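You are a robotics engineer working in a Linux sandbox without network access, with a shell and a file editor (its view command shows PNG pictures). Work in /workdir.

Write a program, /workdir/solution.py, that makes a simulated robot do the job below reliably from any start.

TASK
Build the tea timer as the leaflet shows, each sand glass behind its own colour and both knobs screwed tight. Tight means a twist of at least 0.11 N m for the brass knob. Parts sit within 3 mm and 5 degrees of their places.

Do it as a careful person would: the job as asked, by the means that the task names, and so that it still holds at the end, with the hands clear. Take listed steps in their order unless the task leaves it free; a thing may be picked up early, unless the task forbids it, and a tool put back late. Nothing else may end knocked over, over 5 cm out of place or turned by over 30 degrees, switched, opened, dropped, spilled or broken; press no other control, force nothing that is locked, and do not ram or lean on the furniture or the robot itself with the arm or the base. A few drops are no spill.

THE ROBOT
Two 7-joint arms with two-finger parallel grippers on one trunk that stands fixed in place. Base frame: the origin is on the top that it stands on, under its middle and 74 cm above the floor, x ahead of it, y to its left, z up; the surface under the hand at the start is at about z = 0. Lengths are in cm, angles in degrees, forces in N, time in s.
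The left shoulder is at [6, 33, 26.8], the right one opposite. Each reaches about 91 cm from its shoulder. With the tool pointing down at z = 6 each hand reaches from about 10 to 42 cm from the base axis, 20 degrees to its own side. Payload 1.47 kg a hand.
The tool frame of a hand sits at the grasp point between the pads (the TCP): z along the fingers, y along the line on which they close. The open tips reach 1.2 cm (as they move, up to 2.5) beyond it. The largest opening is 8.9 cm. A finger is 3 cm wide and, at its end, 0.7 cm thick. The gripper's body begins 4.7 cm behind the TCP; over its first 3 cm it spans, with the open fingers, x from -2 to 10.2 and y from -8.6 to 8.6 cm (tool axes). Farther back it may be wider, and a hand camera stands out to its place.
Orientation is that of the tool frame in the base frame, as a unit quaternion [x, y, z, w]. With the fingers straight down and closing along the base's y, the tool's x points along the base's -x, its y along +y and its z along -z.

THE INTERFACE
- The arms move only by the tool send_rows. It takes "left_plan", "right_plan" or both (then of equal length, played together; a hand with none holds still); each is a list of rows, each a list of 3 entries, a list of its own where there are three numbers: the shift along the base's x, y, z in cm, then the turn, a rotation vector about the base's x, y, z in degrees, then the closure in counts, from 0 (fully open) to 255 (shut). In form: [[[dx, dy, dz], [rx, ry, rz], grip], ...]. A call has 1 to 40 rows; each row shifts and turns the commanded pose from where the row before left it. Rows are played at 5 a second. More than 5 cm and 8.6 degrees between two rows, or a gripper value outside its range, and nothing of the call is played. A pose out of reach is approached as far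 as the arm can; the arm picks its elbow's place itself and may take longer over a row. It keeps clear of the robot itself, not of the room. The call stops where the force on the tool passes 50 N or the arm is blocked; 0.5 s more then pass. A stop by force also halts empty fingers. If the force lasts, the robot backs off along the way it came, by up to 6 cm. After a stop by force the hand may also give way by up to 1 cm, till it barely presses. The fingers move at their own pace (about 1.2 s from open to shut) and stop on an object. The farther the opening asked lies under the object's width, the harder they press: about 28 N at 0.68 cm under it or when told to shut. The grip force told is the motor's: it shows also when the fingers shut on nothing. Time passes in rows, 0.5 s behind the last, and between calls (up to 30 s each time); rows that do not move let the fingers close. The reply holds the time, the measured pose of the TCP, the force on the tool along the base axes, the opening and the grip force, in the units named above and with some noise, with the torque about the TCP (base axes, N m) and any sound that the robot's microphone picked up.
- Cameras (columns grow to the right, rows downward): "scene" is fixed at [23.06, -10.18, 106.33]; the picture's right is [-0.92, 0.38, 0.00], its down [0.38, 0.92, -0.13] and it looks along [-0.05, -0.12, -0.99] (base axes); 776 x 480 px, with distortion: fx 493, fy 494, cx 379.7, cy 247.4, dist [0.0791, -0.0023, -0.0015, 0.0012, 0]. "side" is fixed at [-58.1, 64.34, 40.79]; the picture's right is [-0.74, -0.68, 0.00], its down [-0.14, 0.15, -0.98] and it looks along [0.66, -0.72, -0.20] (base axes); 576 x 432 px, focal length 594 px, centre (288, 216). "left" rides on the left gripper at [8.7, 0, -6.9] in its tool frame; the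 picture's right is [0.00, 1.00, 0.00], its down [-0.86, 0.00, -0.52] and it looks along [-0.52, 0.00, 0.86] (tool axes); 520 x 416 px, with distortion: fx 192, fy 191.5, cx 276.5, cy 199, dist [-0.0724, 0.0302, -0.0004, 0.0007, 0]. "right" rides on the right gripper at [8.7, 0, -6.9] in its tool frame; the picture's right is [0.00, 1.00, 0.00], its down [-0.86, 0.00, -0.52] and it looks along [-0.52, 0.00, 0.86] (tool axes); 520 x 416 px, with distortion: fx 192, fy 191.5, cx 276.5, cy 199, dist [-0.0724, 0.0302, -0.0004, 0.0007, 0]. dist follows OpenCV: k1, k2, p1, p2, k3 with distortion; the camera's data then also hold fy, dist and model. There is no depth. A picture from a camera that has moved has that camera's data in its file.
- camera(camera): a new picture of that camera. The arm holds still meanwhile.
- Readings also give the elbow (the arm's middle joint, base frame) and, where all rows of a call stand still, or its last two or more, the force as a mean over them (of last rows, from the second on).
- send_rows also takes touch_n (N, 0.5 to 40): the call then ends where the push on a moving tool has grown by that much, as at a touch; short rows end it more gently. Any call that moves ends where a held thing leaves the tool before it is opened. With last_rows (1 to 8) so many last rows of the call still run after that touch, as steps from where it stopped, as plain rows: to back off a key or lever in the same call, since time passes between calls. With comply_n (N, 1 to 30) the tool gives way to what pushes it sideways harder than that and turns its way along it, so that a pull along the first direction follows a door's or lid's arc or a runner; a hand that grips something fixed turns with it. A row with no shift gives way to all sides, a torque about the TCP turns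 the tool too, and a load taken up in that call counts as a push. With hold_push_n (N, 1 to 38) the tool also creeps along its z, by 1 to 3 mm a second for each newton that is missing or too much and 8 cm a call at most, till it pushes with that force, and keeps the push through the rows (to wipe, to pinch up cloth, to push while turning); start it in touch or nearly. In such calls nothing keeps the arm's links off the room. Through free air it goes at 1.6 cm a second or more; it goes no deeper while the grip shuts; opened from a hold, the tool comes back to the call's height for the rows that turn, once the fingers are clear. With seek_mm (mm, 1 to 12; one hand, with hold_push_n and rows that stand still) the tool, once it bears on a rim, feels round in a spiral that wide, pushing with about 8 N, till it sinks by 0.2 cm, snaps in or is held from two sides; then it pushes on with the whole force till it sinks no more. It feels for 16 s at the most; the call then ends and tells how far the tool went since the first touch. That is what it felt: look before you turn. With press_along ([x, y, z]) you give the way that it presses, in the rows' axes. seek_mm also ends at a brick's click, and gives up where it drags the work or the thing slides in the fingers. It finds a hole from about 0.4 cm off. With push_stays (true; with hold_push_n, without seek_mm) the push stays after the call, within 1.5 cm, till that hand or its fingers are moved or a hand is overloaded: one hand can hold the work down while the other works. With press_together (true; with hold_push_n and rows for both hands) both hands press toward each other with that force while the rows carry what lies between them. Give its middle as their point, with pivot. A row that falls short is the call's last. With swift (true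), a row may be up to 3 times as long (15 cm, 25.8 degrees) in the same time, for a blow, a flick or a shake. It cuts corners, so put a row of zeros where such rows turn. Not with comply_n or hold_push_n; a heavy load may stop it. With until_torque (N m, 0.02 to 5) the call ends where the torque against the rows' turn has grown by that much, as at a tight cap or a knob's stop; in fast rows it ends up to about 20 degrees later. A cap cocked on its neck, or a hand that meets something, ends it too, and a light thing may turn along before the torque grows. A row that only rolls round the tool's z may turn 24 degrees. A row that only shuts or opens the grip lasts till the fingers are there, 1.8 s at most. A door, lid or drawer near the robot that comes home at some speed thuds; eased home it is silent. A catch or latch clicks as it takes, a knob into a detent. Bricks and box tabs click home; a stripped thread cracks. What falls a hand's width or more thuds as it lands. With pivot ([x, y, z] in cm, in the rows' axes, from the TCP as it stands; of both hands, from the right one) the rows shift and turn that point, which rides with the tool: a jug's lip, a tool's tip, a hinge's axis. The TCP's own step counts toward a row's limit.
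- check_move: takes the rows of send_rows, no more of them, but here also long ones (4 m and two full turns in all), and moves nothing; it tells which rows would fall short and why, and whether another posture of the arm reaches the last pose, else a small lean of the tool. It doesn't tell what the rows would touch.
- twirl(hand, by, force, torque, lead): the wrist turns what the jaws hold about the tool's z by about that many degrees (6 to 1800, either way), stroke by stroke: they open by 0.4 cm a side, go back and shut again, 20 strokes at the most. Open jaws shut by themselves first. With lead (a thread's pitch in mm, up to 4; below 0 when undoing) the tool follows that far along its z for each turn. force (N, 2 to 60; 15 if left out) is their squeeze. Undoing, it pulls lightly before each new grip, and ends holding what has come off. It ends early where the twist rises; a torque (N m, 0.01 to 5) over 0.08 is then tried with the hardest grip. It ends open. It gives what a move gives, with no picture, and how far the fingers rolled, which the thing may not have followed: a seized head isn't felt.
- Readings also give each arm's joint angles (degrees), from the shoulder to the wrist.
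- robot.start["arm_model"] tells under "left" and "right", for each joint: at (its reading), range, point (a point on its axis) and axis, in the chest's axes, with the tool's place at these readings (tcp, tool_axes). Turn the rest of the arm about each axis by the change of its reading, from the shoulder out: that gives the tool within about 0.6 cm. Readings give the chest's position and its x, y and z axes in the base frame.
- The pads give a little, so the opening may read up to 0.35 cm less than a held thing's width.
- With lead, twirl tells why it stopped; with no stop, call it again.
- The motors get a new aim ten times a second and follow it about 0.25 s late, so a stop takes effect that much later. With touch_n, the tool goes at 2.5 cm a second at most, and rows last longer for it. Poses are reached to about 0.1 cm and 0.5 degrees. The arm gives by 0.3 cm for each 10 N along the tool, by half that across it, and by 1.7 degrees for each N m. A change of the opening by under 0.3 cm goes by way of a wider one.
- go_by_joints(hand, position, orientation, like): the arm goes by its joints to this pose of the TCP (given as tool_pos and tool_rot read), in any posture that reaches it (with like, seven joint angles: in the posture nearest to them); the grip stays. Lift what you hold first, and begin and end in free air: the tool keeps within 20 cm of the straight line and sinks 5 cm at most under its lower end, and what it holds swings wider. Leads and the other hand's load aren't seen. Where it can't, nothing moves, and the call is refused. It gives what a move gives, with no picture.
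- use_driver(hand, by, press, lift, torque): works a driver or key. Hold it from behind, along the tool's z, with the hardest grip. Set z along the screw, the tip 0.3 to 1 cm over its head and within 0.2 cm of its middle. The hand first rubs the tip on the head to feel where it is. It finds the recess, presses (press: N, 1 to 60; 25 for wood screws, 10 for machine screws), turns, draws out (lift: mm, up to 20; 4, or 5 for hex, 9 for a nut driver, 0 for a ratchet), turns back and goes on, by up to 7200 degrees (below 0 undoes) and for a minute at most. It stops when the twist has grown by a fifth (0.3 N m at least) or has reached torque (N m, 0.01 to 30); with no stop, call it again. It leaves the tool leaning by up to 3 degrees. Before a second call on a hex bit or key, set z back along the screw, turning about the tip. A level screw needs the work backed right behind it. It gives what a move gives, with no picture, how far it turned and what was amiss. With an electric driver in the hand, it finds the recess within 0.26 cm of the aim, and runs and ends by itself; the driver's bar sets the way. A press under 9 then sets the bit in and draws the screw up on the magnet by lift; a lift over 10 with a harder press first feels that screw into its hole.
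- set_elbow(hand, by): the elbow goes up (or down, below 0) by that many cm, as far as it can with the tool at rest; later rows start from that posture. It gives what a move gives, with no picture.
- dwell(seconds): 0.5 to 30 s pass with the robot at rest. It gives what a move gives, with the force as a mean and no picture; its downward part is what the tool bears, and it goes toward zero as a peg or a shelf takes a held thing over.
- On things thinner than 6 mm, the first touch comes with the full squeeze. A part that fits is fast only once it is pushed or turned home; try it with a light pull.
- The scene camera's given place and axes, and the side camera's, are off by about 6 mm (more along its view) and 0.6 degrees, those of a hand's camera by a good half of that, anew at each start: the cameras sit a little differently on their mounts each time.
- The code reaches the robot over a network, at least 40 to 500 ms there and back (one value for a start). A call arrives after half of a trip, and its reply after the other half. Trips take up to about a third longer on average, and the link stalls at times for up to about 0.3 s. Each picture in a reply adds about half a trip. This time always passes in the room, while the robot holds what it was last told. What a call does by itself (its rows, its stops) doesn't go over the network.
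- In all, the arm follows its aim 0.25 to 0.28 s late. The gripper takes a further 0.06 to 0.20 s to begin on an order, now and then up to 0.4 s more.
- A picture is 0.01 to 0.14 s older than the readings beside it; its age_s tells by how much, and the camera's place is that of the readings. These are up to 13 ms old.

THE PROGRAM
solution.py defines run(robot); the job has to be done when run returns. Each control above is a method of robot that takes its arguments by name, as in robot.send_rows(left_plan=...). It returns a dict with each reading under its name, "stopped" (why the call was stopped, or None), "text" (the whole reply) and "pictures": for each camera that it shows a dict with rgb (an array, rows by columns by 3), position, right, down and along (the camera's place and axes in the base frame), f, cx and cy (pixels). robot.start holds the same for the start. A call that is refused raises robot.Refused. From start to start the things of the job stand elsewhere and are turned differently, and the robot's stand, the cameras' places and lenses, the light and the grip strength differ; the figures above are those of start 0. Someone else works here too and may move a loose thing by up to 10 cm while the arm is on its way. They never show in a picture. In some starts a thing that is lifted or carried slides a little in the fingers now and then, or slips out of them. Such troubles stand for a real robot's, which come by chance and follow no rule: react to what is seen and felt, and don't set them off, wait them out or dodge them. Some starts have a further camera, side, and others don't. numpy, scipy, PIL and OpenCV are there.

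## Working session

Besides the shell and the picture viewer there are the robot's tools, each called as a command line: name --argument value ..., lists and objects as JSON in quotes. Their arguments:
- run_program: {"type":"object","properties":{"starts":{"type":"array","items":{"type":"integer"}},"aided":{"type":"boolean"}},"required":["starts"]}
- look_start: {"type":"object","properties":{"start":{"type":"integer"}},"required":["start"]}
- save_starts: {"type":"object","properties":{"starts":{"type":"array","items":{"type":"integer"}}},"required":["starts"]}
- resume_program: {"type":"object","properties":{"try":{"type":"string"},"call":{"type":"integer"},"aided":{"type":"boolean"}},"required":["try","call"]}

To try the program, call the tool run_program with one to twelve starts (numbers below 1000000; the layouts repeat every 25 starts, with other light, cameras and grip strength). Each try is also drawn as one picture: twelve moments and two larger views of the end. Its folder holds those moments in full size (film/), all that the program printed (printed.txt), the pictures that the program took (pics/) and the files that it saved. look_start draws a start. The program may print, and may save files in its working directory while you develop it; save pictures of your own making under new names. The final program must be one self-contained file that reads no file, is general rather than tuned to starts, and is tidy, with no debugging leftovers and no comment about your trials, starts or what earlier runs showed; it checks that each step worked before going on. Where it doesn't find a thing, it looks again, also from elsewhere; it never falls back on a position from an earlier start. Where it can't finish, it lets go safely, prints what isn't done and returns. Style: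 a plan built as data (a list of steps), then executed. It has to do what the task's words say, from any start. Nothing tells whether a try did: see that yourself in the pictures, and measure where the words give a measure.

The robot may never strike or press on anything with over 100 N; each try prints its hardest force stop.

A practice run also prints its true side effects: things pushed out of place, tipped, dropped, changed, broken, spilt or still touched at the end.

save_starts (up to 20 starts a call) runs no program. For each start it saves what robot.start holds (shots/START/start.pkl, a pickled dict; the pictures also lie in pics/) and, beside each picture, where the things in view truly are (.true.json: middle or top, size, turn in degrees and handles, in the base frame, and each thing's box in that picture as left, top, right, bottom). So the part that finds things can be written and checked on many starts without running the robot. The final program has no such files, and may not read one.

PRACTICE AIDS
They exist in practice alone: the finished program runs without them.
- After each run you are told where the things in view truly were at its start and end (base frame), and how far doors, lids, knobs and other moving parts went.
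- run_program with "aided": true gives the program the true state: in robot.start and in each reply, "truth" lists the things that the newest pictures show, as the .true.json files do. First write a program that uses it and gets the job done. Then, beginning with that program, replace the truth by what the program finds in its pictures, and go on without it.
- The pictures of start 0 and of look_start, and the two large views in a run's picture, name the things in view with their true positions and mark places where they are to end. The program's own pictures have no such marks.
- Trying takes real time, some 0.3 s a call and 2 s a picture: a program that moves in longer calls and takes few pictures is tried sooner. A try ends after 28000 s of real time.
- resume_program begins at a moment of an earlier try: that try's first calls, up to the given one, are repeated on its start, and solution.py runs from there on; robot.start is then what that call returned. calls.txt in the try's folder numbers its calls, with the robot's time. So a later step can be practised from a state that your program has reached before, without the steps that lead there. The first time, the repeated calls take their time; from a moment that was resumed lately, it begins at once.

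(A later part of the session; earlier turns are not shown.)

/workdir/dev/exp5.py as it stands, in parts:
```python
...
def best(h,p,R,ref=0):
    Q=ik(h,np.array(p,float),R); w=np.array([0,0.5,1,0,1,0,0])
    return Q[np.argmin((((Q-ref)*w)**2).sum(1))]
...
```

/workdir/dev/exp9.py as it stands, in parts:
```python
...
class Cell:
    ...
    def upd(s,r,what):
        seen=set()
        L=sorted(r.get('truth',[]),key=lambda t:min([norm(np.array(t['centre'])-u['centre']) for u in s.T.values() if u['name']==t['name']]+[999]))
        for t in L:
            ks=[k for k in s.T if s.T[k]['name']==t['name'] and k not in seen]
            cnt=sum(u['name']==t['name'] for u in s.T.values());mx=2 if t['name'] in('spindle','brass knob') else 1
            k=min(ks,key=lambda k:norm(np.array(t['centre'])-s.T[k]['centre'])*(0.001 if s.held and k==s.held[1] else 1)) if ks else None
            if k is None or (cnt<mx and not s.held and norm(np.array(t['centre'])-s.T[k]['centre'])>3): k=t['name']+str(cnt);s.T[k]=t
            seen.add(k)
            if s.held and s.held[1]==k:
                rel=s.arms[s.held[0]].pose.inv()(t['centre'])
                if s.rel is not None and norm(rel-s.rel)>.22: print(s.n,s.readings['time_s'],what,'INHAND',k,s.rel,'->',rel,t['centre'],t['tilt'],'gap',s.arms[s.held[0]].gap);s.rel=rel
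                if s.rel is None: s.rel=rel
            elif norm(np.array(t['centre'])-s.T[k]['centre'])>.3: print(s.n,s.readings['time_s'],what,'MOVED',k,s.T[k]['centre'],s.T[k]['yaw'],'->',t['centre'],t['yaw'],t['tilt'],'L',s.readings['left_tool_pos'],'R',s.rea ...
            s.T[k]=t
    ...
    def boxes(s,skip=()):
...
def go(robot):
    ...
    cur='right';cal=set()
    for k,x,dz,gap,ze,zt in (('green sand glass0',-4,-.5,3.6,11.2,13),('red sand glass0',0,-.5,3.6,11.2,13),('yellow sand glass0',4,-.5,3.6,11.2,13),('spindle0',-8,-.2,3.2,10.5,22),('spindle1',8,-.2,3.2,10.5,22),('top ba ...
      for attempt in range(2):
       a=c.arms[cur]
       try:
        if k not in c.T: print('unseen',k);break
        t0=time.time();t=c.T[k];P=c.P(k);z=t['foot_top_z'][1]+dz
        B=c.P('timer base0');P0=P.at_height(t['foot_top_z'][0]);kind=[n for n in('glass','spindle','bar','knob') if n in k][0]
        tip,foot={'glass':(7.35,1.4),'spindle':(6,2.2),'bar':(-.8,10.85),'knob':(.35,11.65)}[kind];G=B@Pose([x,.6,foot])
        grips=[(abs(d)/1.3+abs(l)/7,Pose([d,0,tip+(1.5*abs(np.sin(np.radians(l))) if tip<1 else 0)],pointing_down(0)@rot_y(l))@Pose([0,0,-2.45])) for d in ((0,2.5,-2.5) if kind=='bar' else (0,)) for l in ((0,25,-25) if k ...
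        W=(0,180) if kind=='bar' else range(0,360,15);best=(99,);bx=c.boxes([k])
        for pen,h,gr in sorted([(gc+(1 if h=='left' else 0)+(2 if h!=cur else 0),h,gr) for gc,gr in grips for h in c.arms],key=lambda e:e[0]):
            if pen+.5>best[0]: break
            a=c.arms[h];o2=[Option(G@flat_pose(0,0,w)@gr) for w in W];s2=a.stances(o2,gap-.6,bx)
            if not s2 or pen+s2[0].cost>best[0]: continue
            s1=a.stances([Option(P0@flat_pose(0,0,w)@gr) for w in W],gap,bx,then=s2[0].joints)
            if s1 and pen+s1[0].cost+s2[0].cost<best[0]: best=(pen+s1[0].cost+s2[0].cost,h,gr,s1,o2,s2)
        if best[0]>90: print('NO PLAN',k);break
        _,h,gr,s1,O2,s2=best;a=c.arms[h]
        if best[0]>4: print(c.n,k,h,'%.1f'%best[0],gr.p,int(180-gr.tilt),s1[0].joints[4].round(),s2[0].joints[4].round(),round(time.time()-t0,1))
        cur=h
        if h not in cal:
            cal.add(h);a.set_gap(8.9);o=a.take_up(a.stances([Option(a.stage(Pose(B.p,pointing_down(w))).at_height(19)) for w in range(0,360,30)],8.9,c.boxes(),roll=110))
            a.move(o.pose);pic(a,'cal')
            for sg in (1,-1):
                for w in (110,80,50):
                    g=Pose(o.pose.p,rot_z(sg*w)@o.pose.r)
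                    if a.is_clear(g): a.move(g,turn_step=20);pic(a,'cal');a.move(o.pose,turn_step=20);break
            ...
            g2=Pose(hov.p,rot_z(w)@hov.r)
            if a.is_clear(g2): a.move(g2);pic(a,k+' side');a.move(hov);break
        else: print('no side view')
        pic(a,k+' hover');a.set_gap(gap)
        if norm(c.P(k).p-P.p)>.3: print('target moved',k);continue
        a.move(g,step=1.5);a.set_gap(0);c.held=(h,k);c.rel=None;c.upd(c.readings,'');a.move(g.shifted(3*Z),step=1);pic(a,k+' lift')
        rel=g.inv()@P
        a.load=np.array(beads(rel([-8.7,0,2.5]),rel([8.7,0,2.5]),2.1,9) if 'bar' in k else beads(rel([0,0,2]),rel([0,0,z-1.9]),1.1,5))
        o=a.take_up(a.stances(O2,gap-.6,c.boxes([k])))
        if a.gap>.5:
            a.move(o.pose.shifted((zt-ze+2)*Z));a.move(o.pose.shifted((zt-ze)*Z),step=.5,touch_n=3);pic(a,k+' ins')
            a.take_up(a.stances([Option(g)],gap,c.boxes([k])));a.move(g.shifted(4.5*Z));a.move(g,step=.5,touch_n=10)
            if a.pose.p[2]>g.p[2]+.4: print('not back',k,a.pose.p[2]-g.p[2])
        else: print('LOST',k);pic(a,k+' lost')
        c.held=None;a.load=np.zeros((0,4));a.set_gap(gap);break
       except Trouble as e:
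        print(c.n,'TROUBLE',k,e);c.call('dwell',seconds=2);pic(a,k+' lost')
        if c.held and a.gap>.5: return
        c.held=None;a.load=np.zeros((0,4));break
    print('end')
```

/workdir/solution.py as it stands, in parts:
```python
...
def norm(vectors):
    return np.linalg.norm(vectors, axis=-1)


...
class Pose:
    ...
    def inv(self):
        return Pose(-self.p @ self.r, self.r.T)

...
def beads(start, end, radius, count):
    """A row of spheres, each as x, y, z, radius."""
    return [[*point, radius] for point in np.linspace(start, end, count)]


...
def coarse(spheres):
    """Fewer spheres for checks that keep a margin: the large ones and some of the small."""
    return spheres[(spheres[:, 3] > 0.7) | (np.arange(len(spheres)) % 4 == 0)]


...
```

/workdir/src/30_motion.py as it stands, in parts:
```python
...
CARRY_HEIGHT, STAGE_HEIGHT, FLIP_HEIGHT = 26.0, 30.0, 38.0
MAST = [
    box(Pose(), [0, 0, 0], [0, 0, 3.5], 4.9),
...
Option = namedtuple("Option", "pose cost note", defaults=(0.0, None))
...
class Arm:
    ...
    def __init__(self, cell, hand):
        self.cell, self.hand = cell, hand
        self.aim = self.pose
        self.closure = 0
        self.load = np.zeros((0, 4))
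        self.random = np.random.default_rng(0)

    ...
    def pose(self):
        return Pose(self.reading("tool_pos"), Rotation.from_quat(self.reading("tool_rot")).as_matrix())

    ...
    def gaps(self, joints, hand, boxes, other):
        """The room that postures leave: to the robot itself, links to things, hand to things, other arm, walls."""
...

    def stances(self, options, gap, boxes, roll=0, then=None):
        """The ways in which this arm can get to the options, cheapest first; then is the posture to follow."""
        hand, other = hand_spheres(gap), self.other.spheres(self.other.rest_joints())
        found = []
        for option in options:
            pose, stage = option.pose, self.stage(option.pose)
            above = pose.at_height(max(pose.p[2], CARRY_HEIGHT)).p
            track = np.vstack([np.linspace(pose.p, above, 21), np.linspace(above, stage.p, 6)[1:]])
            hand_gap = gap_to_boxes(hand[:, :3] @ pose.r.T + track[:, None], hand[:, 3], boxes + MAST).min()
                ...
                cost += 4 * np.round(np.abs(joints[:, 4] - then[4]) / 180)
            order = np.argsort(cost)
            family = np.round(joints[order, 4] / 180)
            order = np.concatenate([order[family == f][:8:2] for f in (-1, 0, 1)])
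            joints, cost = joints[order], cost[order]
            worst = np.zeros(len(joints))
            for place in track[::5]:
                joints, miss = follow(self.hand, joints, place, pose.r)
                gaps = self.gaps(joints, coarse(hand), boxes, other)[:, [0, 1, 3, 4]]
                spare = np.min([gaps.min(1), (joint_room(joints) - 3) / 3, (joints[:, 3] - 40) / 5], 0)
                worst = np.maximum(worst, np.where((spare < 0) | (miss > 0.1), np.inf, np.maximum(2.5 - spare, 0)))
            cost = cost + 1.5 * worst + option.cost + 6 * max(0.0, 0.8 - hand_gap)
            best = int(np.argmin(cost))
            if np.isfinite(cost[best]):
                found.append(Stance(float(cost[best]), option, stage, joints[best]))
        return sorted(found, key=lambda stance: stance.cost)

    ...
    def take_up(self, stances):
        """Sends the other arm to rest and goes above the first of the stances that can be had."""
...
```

View /workdir/pics/s1.png

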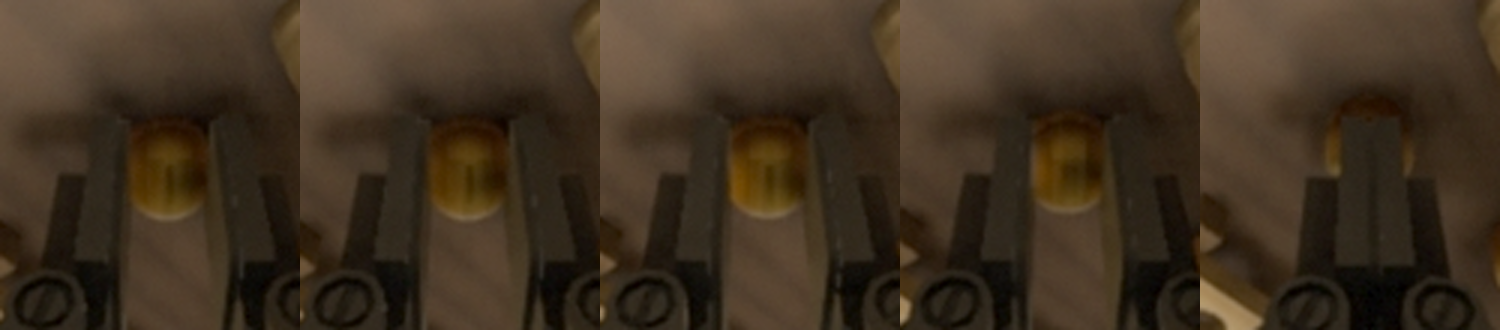

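```bash
cd /workdir && cat > dev/ed.py <<'EOF'
def sub(f,a,b,n=None):
    s=open(f).read();assert a in s,(f,a);assert n or s.count(a)==1,('many',f,a);open(f,'w').write(s.replace(a,b))
def cut(f,a,b,new):
    s=open(f).read();i=s.index(a);j=s.index(b,i) if b else len(s);open(f,'w').write(s[:i]+new+s[j:])
EOF
python - <<'EOF'
exec(open('dev/ed.py').read())
f='src/30_motion.py'
sub(f,"def stances(self, options, gap, boxes, roll=0, then=None):","def stances(self, options, gap, boxes, load=NO_LOAD, roll=0, then=None):")
sub(f,"self.gaps(joints, coarse(hand), boxes, other)[:, [0, 1, 3, 4]]","self.gaps(joints, np.vstack([coarse(hand), load]), boxes, other)[:, [0, 1, 3, 4]]")
sub(f,"self.load = np.zeros((0, 4))","self.load = NO_LOAD")
sub(f,"MAST = [","NO_LOAD = np.zeros((0, 4))\nMAST = [")
f='dev/exp9.py'
cut(f,"        seen=set()\n","            if s.held and s.held[1]==k:",'''        seen=set()
        def where(k): return s.arms[s.held[0]].pose(s.rel) if s.held and s.held[1]==k and s.rel is not None else np.array(s.T[k]['centre'])
        W={k:where(k) for k in s.T}
        L=sorted(r.get('truth',[]),key=lambda t:min([norm(t['centre']-W[k]) for k in s.T if s.T[k]['name']==t['name']]+[999]))
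        for t in L:
            ks=[k for k in W if s.T[k]['name']==t['name'] and k not in seen]
            cnt=sum(u['name']==t['name'] for u in s.T.values());mx=2 if t['name'] in('spindle','brass knob') else 1
            k=min(ks,key=lambda k:norm(t['centre']-W[k])) if ks else None
            if k is None or (cnt<mx and not s.held and norm(np.array(t['centre'])-s.T[k]['centre'])>3): k=t['name']+str(cnt);s.T[k]=t
            seen.add(k)
''')
sub(f,"if s.rel is not None and norm(rel-s.rel)>.22:","if s.rel is not None and norm(rel-s.rel)>.28:")
sub(f,"'L',s.readings['left_tool_pos'],'R',s.readings['right_tool_pos'])",")")
sub(f,"s2=a.stances(o2,gap-.6,bx)","ld=np.array(beads(gr.inv()([-8.7,0,.4]),gr.inv()([8.7,0,.4]),1.4,9)) if kind=='bar' else NO_LOAD;s2=a.stances(o2,gap-.6,bx,ld)")
sub(f,"gap,bx,then=","gap,bx,ld,then=")
sub(f,"a.take_up(a.stances(O2,gap-.6,c.boxes([k])))","a.take_up(a.stances(O2,gap-.6,c.boxes([k]),a.load*[1,1,1,.6]))")
sub(f,"a.stances([Option(g)],gap,c.boxes([k]))","a.stances([Option(g)],gap,c.boxes([k]),a.load*[1,1,1,.6])")
sub(f,"grips=[(abs(d)/1.3+abs(l)/7,","grips=[(abs(d)/1.3+abs(l)/(2.5 if kind=='knob' else 5),")
sub(f,"'knob':(.35,11.65)","'knob':(.25,11.65)")
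sub(f,"if best[0]>4:","if best[0]>7:")
EOF
cat src/10* src/20* src/30* dev/exp9.py > solution.py
```

```text
(no output)
```

run_program --starts '[100,103,105,106,109,111,112,114,115,118,122,124]' --aided true

```text
start 100: the program ran to its end; ended at 409 s after 318 calls; force stops 0; side effects: none; picture: runs/019_start100/film.png
truly, at the start (base frame, cm): timer base middle [22.0, -17.9, 6.3], turned -36.0 degrees; green sand glass middle [19.4, 1.7, 6.0], turned 177.0 degrees; red sand glass middle [27.6, 6.8, 6.0], turned 177.0 degrees; yellow sand glass middle [20.0, 12.7, 6.0], turned 177.0 degrees; top bar middle [23.3, -42.8, 2.5], turned -96.0 degrees; spindle middle [35.9, -38.1, 5.2], turned 174.0 degrees; spindle middle [34.6, -50.1, 5.2], turned 174.0 degrees; brass knob middle [30.1, -32.8, 1.9], turned -131.0 degrees; brass knob middle [28.5, -44.9, 1.9], turned 156.0 degrees; tea timer leaflet middle [53.8, -14.2, 13.3], turned -90.0 degrees; sand glass board middle [23.2, 7.0, 0.9], turned -93.0 degrees; spindle board middle [29.3, -43.5, 1.5], turned -96.0 degrees
truly, at the end (base frame, cm): timer base middle [22.0, -17.9, 6.3], turned -36.0 degrees; green sand glass middle [19.3, 1.6, 6.0], turned 177.0 degrees; red sand glass middle [27.5, 6.7, 6.0], turned 177.0 degrees; yellow sand glass middle [19.9, 12.8, 6.0], turned 177.0 degrees; top bar middle [23.3, -42.8, 2.5], turned -95.0 degrees; spindle middle [35.9, -38.2, 5.2], turned 174.0 degrees; spindle middle [34.6, -50.1, 5.2], turned 174.0 degrees; brass knob middle [30.1, -32.9, 1.9], turned -141.0 degrees; brass knob middle [28.5, -44.9, 1.9], turned 156.0 degrees; spindle board middle [29.3, -43.5, 1.5], turned -96.0 degrees; tea timer leaflet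 middle [53.8, -14.2, 13.3], turned -90.0 degrees

start 103: the program ran to its end; ended at 477 s after 329 calls; force stops 0; side effects: none; picture: runs/019_start103/film.png
truly, at the start (base frame, cm): timer base middle [18.1, -12.8, 6.3], turned 91.0 degrees; green sand glass middle [28.3, 8.5, 6.0], turned 177.0 degrees; red sand glass middle [36.5, 13.6, 6.0], turned 177.0 degrees; yellow sand glass middle [28.7, 19.5, 6.0], turned 177.0 degrees; top bar middle [23.6, -38.7, 2.5], turned -91.0 degrees; spindle middle [35.6, -32.9, 5.2], turned 179.0 degrees; spindle middle [35.5, -44.9, 5.2], turned 179.0 degrees; brass knob middle [36.8, -16.4, 1.0], turned 136.0 degrees; brass knob middle [30.0, -42.3, 1.9], turned 179.0 degrees; tea timer leaflet middle [52.7, -22.1, 13.3], turned -97.0 degrees; spindle board middle [29.6, -38.8, 1.5], turned -91.0 degrees; sand glass board middle [32.0, 13.8, 0.9], turned -93.0 degrees
truly, at the end (base frame, cm): timer base middle [18.1, -12.8, 6.3], turned 91.0 degrees; green sand glass middle [28.3, 8.5, 6.0], turned 178.0 degrees; red sand glass middle [36.6, 13.7, 6.0], turned 180.0 degrees; yellow sand glass middle [28.7, 19.6, 6.0], turned 174.0 degrees; top bar middle [23.5, -38.7, 2.5], turned -91.0 degrees; spindle middle [35.6, -32.9, 5.2], turned 178.0 degrees; spindle middle [35.4, -44.9, 5.2], turned -172.0 degrees; brass knob middle [35.0, -18.9, 1.0], turned 132.0 degrees; brass knob middle [30.1, -42.5, 1.9], turned 176.0 degrees; spindle board middle [29.5, -38.8, 1.5], turned -91.0 degrees; tea timer leaflet middle [52.7, -22.1, 13.3], turned -97.0 degrees; divider board middle [29.0, -43.0, -38.7], turned -90.0 degrees; white tin lid middle [17.2, -43.0, -38.2], turned 180.0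 degrees; yellow tin lid middle [17.2, -33.8, -38.2], turned 180.0 degrees; sand glass board middle [32.0, 13.8, 0.9], turned -93.0 degrees; red tin lid middle [17.2, -52.2, -38.2], turned 180.0 degrees

start 105: the program ran to its end; ended at 396 s after 326 calls; force stops 0; side effects: none; picture: runs/019_start105/film.png
truly, at the start (base frame, cm): timer base middle [22.8, -22.3, 6.3], turned 115.0 degrees; green sand glass middle [15.4, -2.2, 6.0], turned -176.0 degrees; red sand glass middle [23.0, 3.9, 6.0], turned -176.0 degrees; yellow sand glass middle [14.6, 8.8, 6.0], turned -176.0 degrees; top bar middle [16.7, -48.9, 2.5], turned -105.0 degrees; spindle middle [29.9, -46.3, 5.2], turned 165.0 degrees; spindle middle [26.7, -57.9, 5.2], turned 165.0 degrees; brass knob middle [24.9, -43.7, 1.9], turned 144.0 degrees; brass knob middle [20.5, -56.9, 1.9], turned -82.0 degrees; tea timer leaflet middle [51.2, -19.1, 13.3], turned -87.0 degrees; sand glass board middle [18.5, 3.6, 0.9], turned -86.0 degrees; spindle board middle [22.5, -50.5, 1.5], turned -105.0 degrees
truly, at the end (base frame, cm): timer base middle [22.8, -22.3, 6.3], turned 115.0 degrees; green sand glass middle [15.5, -2.2, 6.0], turned -176.0 degrees; red sand glass middle [23.1, 4.0, 6.0], turned -176.0 degrees; yellow sand glass middle [14.7, 8.8, 6.0], turned -175.0 degrees; top bar middle [16.6, -48.9, 2.5], turned -105.0 degrees; spindle middle [29.9, -46.3, 5.2], turned 163.0 degrees; spindle middle [26.6, -57.9, 5.2], turned 163.0 degrees; brass knob middle [24.9, -43.7, 1.9], turned 144.0 degrees; brass knob middle [20.5, -56.9, 1.9], turned -82.0 degrees; spindle board middle [22.5, -50.5, 1.5], turned -105.0 degrees

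start 106: the program ran to its end; ended at 480 s after 319 calls; force stops 0; side effects: none; picture: runs/019_start106/film.png
truly, at the start (base frame, cm): timer base middle [25.8, -17.8, 6.3], turned -50.0 degrees; green sand glass middle [24.4, 0.5, 6.0], turned -174.0 degrees; red sand glass middle [31.9, 6.8, 6.0], turned -174.0 degrees; yellow sand glass middle [23.3, 11.5, 6.0], turned -174.0 degrees; top bar middle [18.7, -41.5, 2.5], turned -94.0 degrees; spindle middle [31.1, -36.3, 5.2], turned 176.0 degrees; spindle middle [30.3, -48.3, 5.2], turned 176.0 degrees; brass knob middle [26.4, -39.5, 1.9], turned 144.0 degrees; brass knob middle [26.5, -44.4, 1.9], turned 84.0 degrees; tea timer leaflet middle [50.0, -13.1, 13.3], turned -93.0 degrees; sand glass board middle [27.4, 6.4, 0.9], turned -84.0 degrees
truly, at the end (base frame, cm): timer base middle [25.8, -17.8, 6.3], turned -50.0 degrees; green sand glass middle [24.5, 0.4, 6.0], turned -174.0 degrees; red sand glass middle [31.9, 6.8, 6.0], turned -175.0 degrees; yellow sand glass middle [23.3, 11.5, 6.0], turned -174.0 degrees; top bar middle [18.7, -41.4, 2.5], turned -94.0 degrees; spindle middle [31.1, -36.3, 5.2], turned 180.0 degrees; spindle middle [30.2, -48.3, 5.2], turned 177.0 degrees; brass knob middle [26.4, -39.5, 1.9], turned 144.0 degrees; brass knob middle [26.5, -44.3, 1.9], turned 84.0 degrees; spindle board middle [24.7, -41.9, 1.5], turned -94.0 degrees; tea timer leaflet middle [50.0, -13.1, 13.3], turned -93.0 degrees

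start 109: the program ran to its end; ended at 372 s after 331 calls; force stops 0; side effects: none; picture: runs/019_start109/film.png
truly, at the start (base frame, cm): timer base middle [27.9, -21.5, 6.3], turned 157.0 degrees; green sand glass middle [23.9, 0.0, 6.0], turned -179.0 degrees; red sand glass middle [31.8, 5.6, 6.0], turned -179.0 degrees; yellow sand glass middle [23.8, 11.0, 6.0], turned -179.0 degrees; top bar middle [21.3, -42.9, 2.5], turned -89.0 degrees; spindle middle [33.2, -36.7, 5.2], turned -179.0 degrees; spindle middle [33.3, -48.7, 5.2], turned -179.0 degrees; brass knob middle [27.8, -36.3, 1.9], turned -94.0 degrees; brass knob middle [29.3, -45.9, 1.9], turned -78.0 degrees; spindle board middle [27.3, -42.8, 1.5], turned -89.0 degrees; tea timer leaflet middle [53.4, -24.8, 13.3], turned -95.0 degrees; sand glass board middle [27.4, 5.6, 0.9], turned -89.0 degrees
truly, at the end (base frame, cm): timer base middle [27.9, -21.5, 6.3], turned 157.0 degrees; green sand glass middle [24.0, 0.0, 6.0], turned -179.0 degrees; red sand glass middle [32.0, 5.7, 6.0], turned 178.0 degrees; yellow sand glass middle [23.7, 11.0, 6.0], turned 178.0 degrees; top bar middle [21.3, -43.1, 2.5], turned -89.0 degrees; spindle middle [33.2, -36.7, 5.2], turned -167.0 degrees; spindle middle [33.3, -48.7, 5.2], turned -178.0 degrees; brass knob middle [27.8, -36.3, 1.9], turned -101.0 degrees; brass knob middle [29.3, -45.9, 1.9], turned -78.0 degrees; spindle board middle [27.3, -42.8, 1.5], turned -89.0 degrees; tea timer leaflet middle [53.4, -24.8, 13.3], turned -95.0 degrees

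start 111: the program ran to its end; ended at 476 s after 341 calls; force stops 0; side effects: none; picture: runs/019_start111/film.png
truly, at the start (base frame, cm): timer base middle [21.1, 1.7, 6.3], turned 88.0 degrees; green sand glass middle [20.2, 18.3, 6.0], turned 177.0 degrees; red sand glass middle [28.5, 23.3, 6.0], turned 177.0 degrees; yellow sand glass middle [20.8, 29.3, 6.0], turned 177.0 degrees; top bar middle [19.4, -23.8, 2.5], turned -92.0 degrees; spindle middle [31.6, -18.3, 5.2], turned 178.0 degrees; spindle middle [31.1, -30.3, 5.2], turned 178.0 degrees; brass knob middle [26.7, -22.6, 1.9], turned -75.0 degrees; brass knob middle [26.7, -27.4, 1.9], turned 166.0 degrees; tea timer leaflet middle [52.5, -3.1, 13.3], turned -77.0 degrees; spindle board middle [25.4, -24.0, 1.5], turned -92.0 degrees
truly, at the end (base frame, cm): timer base middle [21.1, 1.7, 6.3], turned 88.0 degrees; green sand glass middle [20.2, 18.3, 6.0], turned 177.0 degrees; red sand glass middle [28.5, 23.4, 6.0], turned 162.0 degrees; yellow sand glass middle [20.9, 29.3, 6.0], turned 174.0 degrees; top bar middle [19.4, -23.6, 2.5], turned -92.0 degrees; spindle middle [31.5, -18.3, 5.2], turned 177.0 degrees; spindle middle [31.1, -30.3, 5.2], turned 178.0 degrees; brass knob middle [26.7, -22.6, 1.9], turned -74.0 degrees; brass knob middle [26.6, -27.4, 1.9], turned 169.0 degrees; spindle board middle [25.4, -24.0, 1.5], turned -92.0 degrees; tea timer leaflet middle [52.5, -3.1, 13.3], turned -77.0 degrees

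start 112: the program ran to its end; ended at 374 s after 333 calls; force stops 0; side effects: none; picture: runs/019_start112/film.png
truly, at the start (base frame, cm): timer base middle [19.4, -1.4, 6.3], turned -75.0 degrees; green sand glass middle [27.5, 18.9, 6.0], turned -174.0 degrees; red sand glass middle [35.0, 25.2, 6.0], turned -174.0 degrees; yellow sand glass middle [26.5, 29.9, 6.0], turned -174.0 degrees; top bar middle [26.2, -28.5, 2.5], turned -75.0 degrees; spindle middle [36.2, -19.6, 5.2], turned -165.0 degrees; spindle middle [39.3, -31.2, 5.2], turned -165.0 degrees; brass knob middle [31.6, -23.4, 1.9], turned -165.0 degrees; brass knob middle [34.1, -28.8, 1.9], turned 30.0 degrees; tea timer leaflet middle [60.6, -9.7, 13.3], turned -90.0 degrees; spindle board middle [32.0, -26.9, 1.5], turned -75.0 degrees; sand glass board middle [30.5, 24.8, 0.9], turned -84.0 degrees
truly, at the end (base frame, cm): timer base middle [19.4, -1.4, 6.3], turned -75.0 degrees; green sand glass middle [27.6, 18.9, 6.0], turned 174.0 degrees; red sand glass middle [35.0, 25.2, 6.0], turned -171.0 degrees; yellow sand glass middle [26.6, 29.9, 6.0], turned -178.0 degrees; top bar middle [26.1, -28.5, 2.5], turned -75.0 degrees; spindle middle [36.2, -19.5, 5.2], turned -164.0 degrees; spindle middle [39.4, -31.2, 5.2], turned -173.0 degrees; brass knob middle [31.6, -23.4, 1.9], turned -164.0 degrees; brass knob middle [34.2, -28.8, 1.9], turned 30.0 degrees; spindle board middle [32.0, -26.9, 1.5], turned -75.0 degrees; tea timer leaflet middle [60.6, -9.7, 13.3], turned -90.0 degrees; sand glass board middle [30.5, 24.8, 0.9], turned -84.0 degrees

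start 114: the program ran to its end; ended at 465 s after 312 calls; force stops 0; side effects: none; picture: runs/019_start114/film.png
truly, at the start (base frame, cm): timer base middle [17.6, -19.6, 6.3], turned 169.0 degrees; green sand glass middle [24.1, 1.1, 6.0], turned -162.0 degrees; red sand glass middle [30.1, 8.7, 6.0], turned -162.0 degrees; yellow sand glass middle [20.8, 11.5, 6.0], turned -162.0 degrees; top bar middle [21.0, -44.5, 2.5], turned -95.0 degrees; spindle middle [33.5, -39.6, 5.2], turned 175.0 degrees; spindle middle [32.5, -51.5, 5.2], turned 175.0 degrees; brass knob middle [29.2, -34.8, 1.9], turned -162.0 degrees; brass knob middle [28.6, -45.2, 1.9], turned 44.0 degrees; tea timer leaflet middle [52.3, -14.6, 13.3], turned -100.0 degrees; sand glass board middle [25.8, 7.4, 0.9], turned -72.0 degrees
truly, at the end (base frame, cm): timer base middle [17.6, -19.6, 6.3], turned 169.0 degrees; green sand glass middle [24.1, 1.1, 6.0], turned -163.0 degrees; red sand glass middle [30.1, 8.7, 6.0], turned -165.0 degrees; yellow sand glass middle [20.9, 11.5, 6.0], turned -173.0 degrees; top bar middle [21.0, -44.7, 2.5], turned -95.0 degrees; spindle middle [33.5, -39.6, 5.2], turned 177.0 degrees; spindle middle [32.5, -51.5, 5.2], turned -165.0 degrees; brass knob middle [28.1, -35.8, 1.9], turned 25.0 degrees; brass knob middle [28.7, -45.1, 1.9], turned 44.0 degrees; spindle board middle [27.0, -45.0, 1.5], turned -95.0 degrees; tea timer leaflet middle [52.3, -14.6, 13.3], turned -100.0 degrees

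start 115: the program ran to its end; ended at 392 s after 326 calls; force stops 0; side effects: none; picture: runs/019_start115/film.png
truly, at the start (base frame, cm): timer base middle [20.7, -15.8, 6.3], turned 149.0 degrees; green sand glass middle [21.3, 0.4, 6.0], turned -178.0 degrees; red sand glass middle [29.1, 6.2, 6.0], turned -178.0 degrees; yellow sand glass middle [20.9, 11.4, 6.0], turned -178.0 degrees; top bar middle [20.6, -47.9, 2.5], turned -59.0 degrees; spindle middle [27.8, -36.6, 5.2], turned -149.0 degrees; spindle middle [34.0, -46.9, 5.2], turned -149.0 degrees; brass knob middle [27.1, -27.1, 1.0], turned -134.0 degrees; brass knob middle [28.0, -47.6, 1.9], turned -149.0 degrees; tea timer leaflet middle [53.2, -6.1, 13.3], turned -96.0 degrees; sand glass board middle [24.6, 6.0, 0.9], turned -88.0 degrees
truly, at the end (base frame, cm): timer base middle [20.7, -15.8, 6.3], turned 149.0 degrees; green sand glass middle [21.4, 0.4, 6.0], turned -178.0 degrees; red sand glass middle [29.1, 6.1, 6.0], turned -178.0 degrees; yellow sand glass middle [20.9, 11.4, 6.0], turned -178.0 degrees; top bar middle [20.7, -47.9, 2.5], turned -59.0 degrees; spindle middle [27.8, -36.6, 5.2], turned -143.0 degrees; spindle middle [34.0, -46.9, 5.2], turned -147.0 degrees; brass knob middle [27.1, -27.1, 1.0], turned -133.0 degrees; brass knob middle [28.0, -47.6, 1.9], turned -149.0 degrees; spindle board middle [25.7, -44.8, 1.5], turned -59.0 degrees

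start 118: the program ran to its end; ended at 425 s after 343 calls; force stops 0; side effects: none; picture: runs/019_start118/film.png
truly, at the start (base frame, cm): timer base middle [21.2, 1.9, 6.3], turned -103.0 degrees; green sand glass middle [18.9, 22.9, 6.0], turned 152.0 degrees; red sand glass middle [28.6, 23.9, 6.0], turned 152.0 degrees; yellow sand glass middle [24.1, 32.5, 6.0], turned 152.0 degrees; top bar middle [19.6, -24.0, 2.5], turned -90.0 degrees; spindle middle [31.5, -17.9, 5.2], turned -180.0 degrees; spindle middle [31.6, -29.9, 5.2], turned -180.0 degrees; brass knob middle [26.8, -15.0, 1.9], turned 119.0 degrees; brass knob middle [26.1, -27.4, 1.9], turned -180.0 degrees; tea timer leaflet middle [49.6, -5.5, 13.3], turned -93.0 degrees; spindle board middle [25.6, -23.9, 1.5], turned -90.0 degrees; sand glass board middle [24.6, 26.0, 0.9], turned -118.0 degrees
truly, at the end (base frame, cm): timer base middle [21.2, 1.9, 6.3], turned -103.0 degrees; green sand glass middle [18.9, 22.8, 6.0], turned 152.0 degrees; red sand glass middle [28.7, 24.0, 6.0], turned 151.0 degrees; yellow sand glass middle [24.2, 32.5, 6.0], turned 152.0 degrees; top bar middle [19.4, -24.0, 2.5], turned -90.0 degrees; spindle middle [31.5, -17.9, 5.2], turned 179.0 degrees; spindle middle [31.6, -29.9, 5.2], turned 177.0 degrees; brass knob middle [26.9, -15.0, 1.9], turned 119.0 degrees; brass knob middle [26.2, -27.5, 1.9], turned -179.0 degrees; spindle board middle [25.5, -23.9, 1.5], turned -90.0 degrees; tea timer leaflet middle [49.6, -5.5, 13.3], turned -93.0 degrees

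start 122: the program crashed; ended at 21 s after 22 calls; force stops 0; side effects: none; picture: runs/019_start122/film.png
truly, at the start (base frame, cm): timer base middle [19.3, 2.7, 6.3], turned 70.0 degrees; green sand glass middle [23.9, 21.4, 6.0], turned -165.0 degrees; red sand glass middle [30.2, 28.8, 6.0], turned -165.0 degrees; yellow sand glass middle [21.0, 32.0, 6.0], turned -165.0 degrees; top bar middle [23.1, -25.6, 2.5], turned -86.0 degrees; spindle middle [34.7, -18.8, 5.2], turned -176.0 degrees; spindle middle [35.6, -30.7, 5.2], turned -176.0 degrees; brass knob middle [29.4, -21.7, 1.9], turned -176.0 degrees; brass knob middle [31.8, -32.1, 1.9], turned -151.0 degrees; tea timer leaflet middle [53.1, -9.0, 13.3], turned -95.0 degrees; spindle board middle [29.1, -25.2, 1.5], turned -86.0 degrees
truly, at the end (base frame, cm): timer base middle [19.3, 2.7, 6.3], turned 70.0 degrees; green sand glass middle [23.9, 21.4, 6.0], turned -165.0 degrees; red sand glass middle [30.2, 28.8, 6.0], turned -165.0 degrees; yellow sand glass middle [21.0, 32.0, 6.0], turned -165.0 degrees; top bar middle [23.1, -25.6, 2.5], turned -86.0 degrees; spindle middle [34.7, -18.8, 5.2], turned -176.0 degrees; spindle middle [35.6, -30.7, 5.2], turned -176.0 degrees; brass knob middle [29.4, -21.7, 1.9], turned -176.0 degrees; brass knob middle [31.8, -32.1, 1.9], turned -151.0 degrees; sand glass board middle [25.8, 27.6, 0.9], turned -75.0 degrees; spindle board middle [29.1, -25.2, 1.5], turned -86.0 degrees; pink cake box right side middle [11.2, 2.7, -14.6], turned to 0.0 degrees (shut 90.0, open 0.0); tea timer leaflet middle [53.1, -9.0, 13.3], turned -95.0 degrees; pink cake box right back ear middle [11.3, -8.4, -14.6], turned to 0.0 degrees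 (shut 90.0, open 0.0)
truly, parts that move: pink cake box right side turns from 90 (shut) to 0 (open) degrees: 0 at the start, 0 to 0 on the way, 0 at the end; pink cake box right back ear turns from 90 (shut) to 0 (open) degrees: 0 at the start, 0 to 0 on the way, 0 at the end
Traceback (most recent call last):
  File "solution.py", line 576, in run
    try: go(robot)
         ~~^^^^^^^
  File "solution.py", line 614, in go
    if a.is_clear(g): a.move(g,turn_step=20);pic(a,'cal');a.move(o.pose,turn_step=20);break
       ~~~~~~~~~~^^^
  File "solution.py", line 388, in is_clear
    self.cell.boxes(), self.other.spheres(self.other.joints)) - [0, 0, margin, 0, 0]
    ~~~~~~~~~~~~~~~^^
  File "solution.py", line 561, in boxes
    P=s.P(k);z0,z1=t['foot_top_z'];n=t['name']
  File "solution.py", line 554, in P
    def P(s,k): t=s.T[k];return flat_pose(*t['centre'][:2],t['yaw'])
                                                           ~^^^^^^^
KeyError: 'yaw'

start 124: the program ran to its end; ended at 376 s after 317 calls; force stops 0; side effects: none; picture: runs/019_start124/film.png
truly, at the start (base frame, cm): timer base middle [19.8, -3.6, 6.3], turned -91.0 degrees; green sand glass middle [26.2, 15.4, 6.0], turned 161.0 degrees; red sand glass middle [35.5, 18.1, 6.0], turned 161.0 degrees; yellow sand glass middle [29.7, 25.8, 6.0], turned 161.0 degrees; top bar middle [25.0, -26.5, 2.5], turned -90.0 degrees; spindle middle [37.0, -20.5, 5.2], turned 180.0 degrees; spindle middle [37.0, -32.5, 5.2], turned 180.0 degrees; brass knob middle [29.6, -21.2, 1.9], turned -56.0 degrees; brass knob middle [30.2, -42.3, 1.0], turned -56.0 degrees; tea timer leaflet middle [55.2, 9.1, 13.3], turned -84.0 degrees; spindle board middle [31.0, -26.5, 1.5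], turned -90.0 degrees; sand glass board middle [31.3, 19.5, 0.9], turned -109.0 degrees
truly, at the end (base frame, cm): timer base middle [19.8, -3.6, 6.3], turned -91.0 degrees; green sand glass middle [26.2, 15.5, 6.0], turned 161.0 degrees; red sand glass middle [35.6, 18.1, 6.0], turned 161.0 degrees; yellow sand glass middle [29.7, 25.9, 6.0], turned 164.0 degrees; top bar middle [25.1, -26.5, 2.5], turned -90.0 degrees; spindle middle [37.1, -20.5, 5.2], turned 176.0 degrees; spindle middle [37.1, -32.6, 5.2], turned 177.0 degrees; brass knob middle [29.6, -21.2, 1.9], turned -56.0 degrees; brass knob middle [30.3, -42.3, 1.0], turned -56.0 degrees; spindle board middle [31.0, -26.5, 1.5], turned -90.0 degrees
```

```bash
cd /workdir; for d in runs/019*; do echo $d; sed -E "s/([0-9]+\.[0-9])[0-9]+/\1/g; s/'left'/L/; s/'right'/R/; s/hand would fall short//; s/the arm would meet//; s/; the commanded pose is now the measured one//; s/  +/ /g" $d/log.txt | cut -c1-160 | head -12; done
```

```text
runs/019_start100
end
runs/019_start103
92 129.7 send_rows INHAND red sand glass0 [ 0. -0. 4.8] -> [-0.1 0. 5. ] [17.5, -12.7, 8.2] 0 gap 2.0
210 top bar0 right 7.6 [1. 0. 2.1] 25 25.0 -7.0 2.1
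246 brass knob0 right 9.1 [0. 0. 2.7] 0 149.0 165.0 4.5
281 REFUSED [ 98. -20. -39. 120. 167. -76. 94.] [ 65. -23. -21. 125. 83. -0. -21.]
283 REFUSED [ 82. -22. -30. 123. 124. -38. 37.] [ 65. -23. -21. 125. 83. -0. -21.]
285 REFUSED [ 74. -22. -26. 124. 102. -19. 9.] [ 65. -23. -21. 125. 83. -0. -21.]
291 send_rows ['heard: thud', 'stopped in row 7 (right hand): the held thing left the tool']
291 420.4 send_rows INHAND brass knob0 [ 0. -0. 1.6] -> [ 1.1 -2.8 6.5] [35.0, -18.9, 1.0] 87 gap 0.0
291 TROUBLE brass knob0 the right arm's move ended early: stopped in row 7 (right hand): the held thing left the tool
end
runs/019_start105
209 top bar0 right 7.2 [1. 0. 2.1] 25 15.0 -19.0 0.8
245 brass knob0 right 9.3 [0. 0. 2.7] 0 16.0 2.0 6.0
277 REFUSED [ 22. -21. -44. 125. -7. 22. 28.] [ 39. 5. -92. 106. -18. -40. -74.]
279 REFUSED [ 32. -8. -70. 115. -20. -8. -16.] [ 39. 5. -92. 106. -18. -40. -74.]
end
runs/019_start106
107 POSTURE [ 67.5 -0.4 1.3 105.5 0. 74.9 77.7] [-12.2 0.1 12.2 -0.2 -0.1 0.1 0.1]
210 top bar0 right 9.5 [3.5 0. 2.1] 25 4.0 20.0 1.2
246 brass knob0 right 8.5 [0. 0. 2.7] 0 -23.0 3.0 4.7
no side view
274 REFUSED [ 82. -19. -55. 108. -39. -22. -94.] [ 91. 3. -95. 115. -101. -49. -58.]
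282 brass knob1 right 7.6 [0. 0. 2.7] 0 -27.0 -1.0 3.9
end
runs/019_start109
107 POSTURE [ 73.2 -0.9 -5.2 106.1 -0.1 74.8 37. ] [-12.2 0. 12.1 -0. 0.2 -0. -0.2]
123 130.7 send_rows INHAND yellow sand glass0 [-0. -0.1 4.7] -> [-0. -0. 5.] [23.8, 10.9, 25.0] 0 gap 2.0
not back yellow sand glass0 0.4
235 254.7 send_rows INHAND top bar0 [-0.2 0. 1.9] -> [0.2 0. 2.3] [27.9, -22.1, 15.6] 3 gap 3.4
not back top bar0 0.4
246 brass knob0 right 7.5 [0. 0. 2.7] 0 15.0 2.0 3.6
278 REFUSED [-14. -14. 49. 121. 8. 19. -72.] [ -42. 7. 98. 106. 19. -40. -123.]
280 307.4 go_by_joints INHAND brass knob0 [-0.1 -0. 1.7] -> [-0.1 -0. 1.4] [50.3, 9.2, 70.2] 111 gap 2.0
287 318.4 send_rows MOVED brass knob0 [27.7, -36.2, 2.3] -101.0 -> [27.8, -36.3, 1.9] -101.0 0
309 REFUSED [-132. 28. 126. 120. 157. -79. -113.] [ -14. 3. 42. 120. 161. -78. -132.]
321 REFUSED [ 104. -23. -43. 121. 164. -77. -150.] [ 39. -33. -22. 131. 81. 2. -57.]
323 REFUSED [ 72. -28. -33. 126. 123. -37. -103.] [ 39. -33. -22. 131. 81. 2. -57.]
runs/019_start111
101 yellow sand glass0 left 7.5 [0.6 0. 9.7] 14 1.0 10.0 8.7
141 195.2 go_by_joints INHAND yellow sand glass0 [ 0.6 -0. 4.6] -> [0.7 0. 4.9] [20.7, 5.6, 25.1] 0 gap 2.0
229 top bar0 right 7.1 [1. 0. 2.1] 25 -12.0 -7.0 1.0
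251 347.2 go_by_joints INHAND top bar0 [-0.2 -0.1 2. ] -> [0.1 0. 2.2] [20.8, 1.9, 27.9] 3 gap 3.3
not back top bar0 0.4
301 brass knob1 right 8.2 [0. 0. 2.7] 0 -22.0 -2.0 3.9
333 REFUSED [103. 8. -68. 116. -83. 0. -66.] [ 118. 16. -102. 119. -123. -39. -46.]
end
runs/019_start112
97 107.1 go_by_joints INHAND red sand glass0 [-0. -0. 4.7] -> [-0.1 0. 5. ] [35.0, 25.2, 24.9] 0 gap 2.0
136 154.8 send_rows INHAND yellow sand glass0 [ 0.6 -0. 4.6] -> [ 0.7 -0. 5. ] [26.7, 29.9, 10.1] 1 gap 2.0
not back yellow sand glass0 0.4
161 REFUSED [-25. -8. 74. 124. -3. 76. 141.] [-73. 13. 148. 116. -7. 75. 137.]
172 REFUSED [-67. 14. 142. 116. -9. 75. 138.] [-21. -8. 71. 124. -4. 76. 141.]
216 top bar0 right 7.2 [0. 0. 1.7] 0 -23.0 4.0 0.8
248 REFUSED [ 72. -25. -15. 127. 40. 38. 90.] [ 74. -25. -26. 125. 80. -0. 37.]
251 REFUSED [ 77. -25. -28. 125. 80. -2. 37.] [ 73. -24. -43. 121. 164. -77. -69.]
252 REFUSED [ 77. -25. -28. 125. 80. -2. 37.] [ 75. -25. -35. 123. 122. -39. -16.]
255 282.6 go_by_joints INHAND top bar0 [-0.1 0. 1.2] -> [-0. 0. 1.6] [30.4, -27.5, 28.4] 0 gap 3.4
end
runs/019_start114
94 133.0 send_rows INHAND red sand glass0 [-0.6 -0.1 4.6] -> [-0.7 -0. 4.8] [17.5, -20.2, 21.2] 0 gap 2.0
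127 183.7 send_rows INHAND yellow sand glass0 [ 0.6 -0.1 4.6] -> [ 0.7 -0. 4.8] [13.5, -19.3, 10.1] 1 gap 2.0
243 352.8 send_rows INHAND top bar0 [-0.2 -0.1 1.9] -> [ 0.2 -0. 2.2] [21.0, -44.8, 23.9] 2 gap 3.3
not back top bar0 0.4
265 send_rows ['heard: thud']
265 388.5 send_rows INHAND brass knob0 [0.1 0. 1.6] -> [ 0.3 1.5 24.1] [28.0, -35.5, 1.9] 160 gap 0.6
266 388.5 check_move INHAND brass knob0 [ 0.3 1.5 24.1] -> [ 0.6 1.6 24.1] [28.0, -35.8, 1.9] 177 gap 0.6
267 send_rows ['stopped in row 1 (right hand): the held thing left the tool']
267 TROUBLE brass knob0 the right arm's move ended early: stopped in row 1 (right hand): the held thing left the tool
269 brass knob1 right 9.2 [0. 0. 2.7] 0 161.0 164.0 3.9
302 REFUSED [ 133. -22. -41. 121. 165. -76. -117.] [ 39. -35. -12. 131. 89. 4. -110.]
304 REFUSED [ 87. -29. -27. 126. 127. -37. -113.] [ 39. -35. -12. 131. 89. 4. -110.]
runs/019_start115
107 POSTURE [ 73.8 -3. -3. 108.5 -0.2 74.5 53.8] [-12.7 0.1 12.3 -0.2 0.7 0.2 -0.5]
246 brass knob0 right 7.7 [0. 0. 2.7] 0 16.0 1.0 3.7
278 REFUSED [ 89. -20. -52. 109. -31. -21. 39.] [110. 3. -93. 115. -96. -49. -47.]
281 REFUSED [108. 4. -92. 115. -96. -50. -47.] [ 130. 26. -135. 122. -161. -78. -132.]
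end
runs/019_start118
not back red sand glass0 0.5
104 130.1 send_rows MOVED red sand glass0 [28.6, 23.9, 6.7] 151.0 -> [28.7, 24.0, 6.0] 151.0 0
230 top bar0 right 7.2 [1. 0. 2.1] 25 -27.0 -4.0 1.0
302 brass knob1 right 8.6 [0. 0. 2.7] 0 -23.0 1.0 4.1
334 REFUSED [ 96. -7. -65. 122. -79. -6. -28.] [ 116. 6. -101. 114. -123. -48. -0.]
end
runs/019_start122
runs/019_start124
end
```

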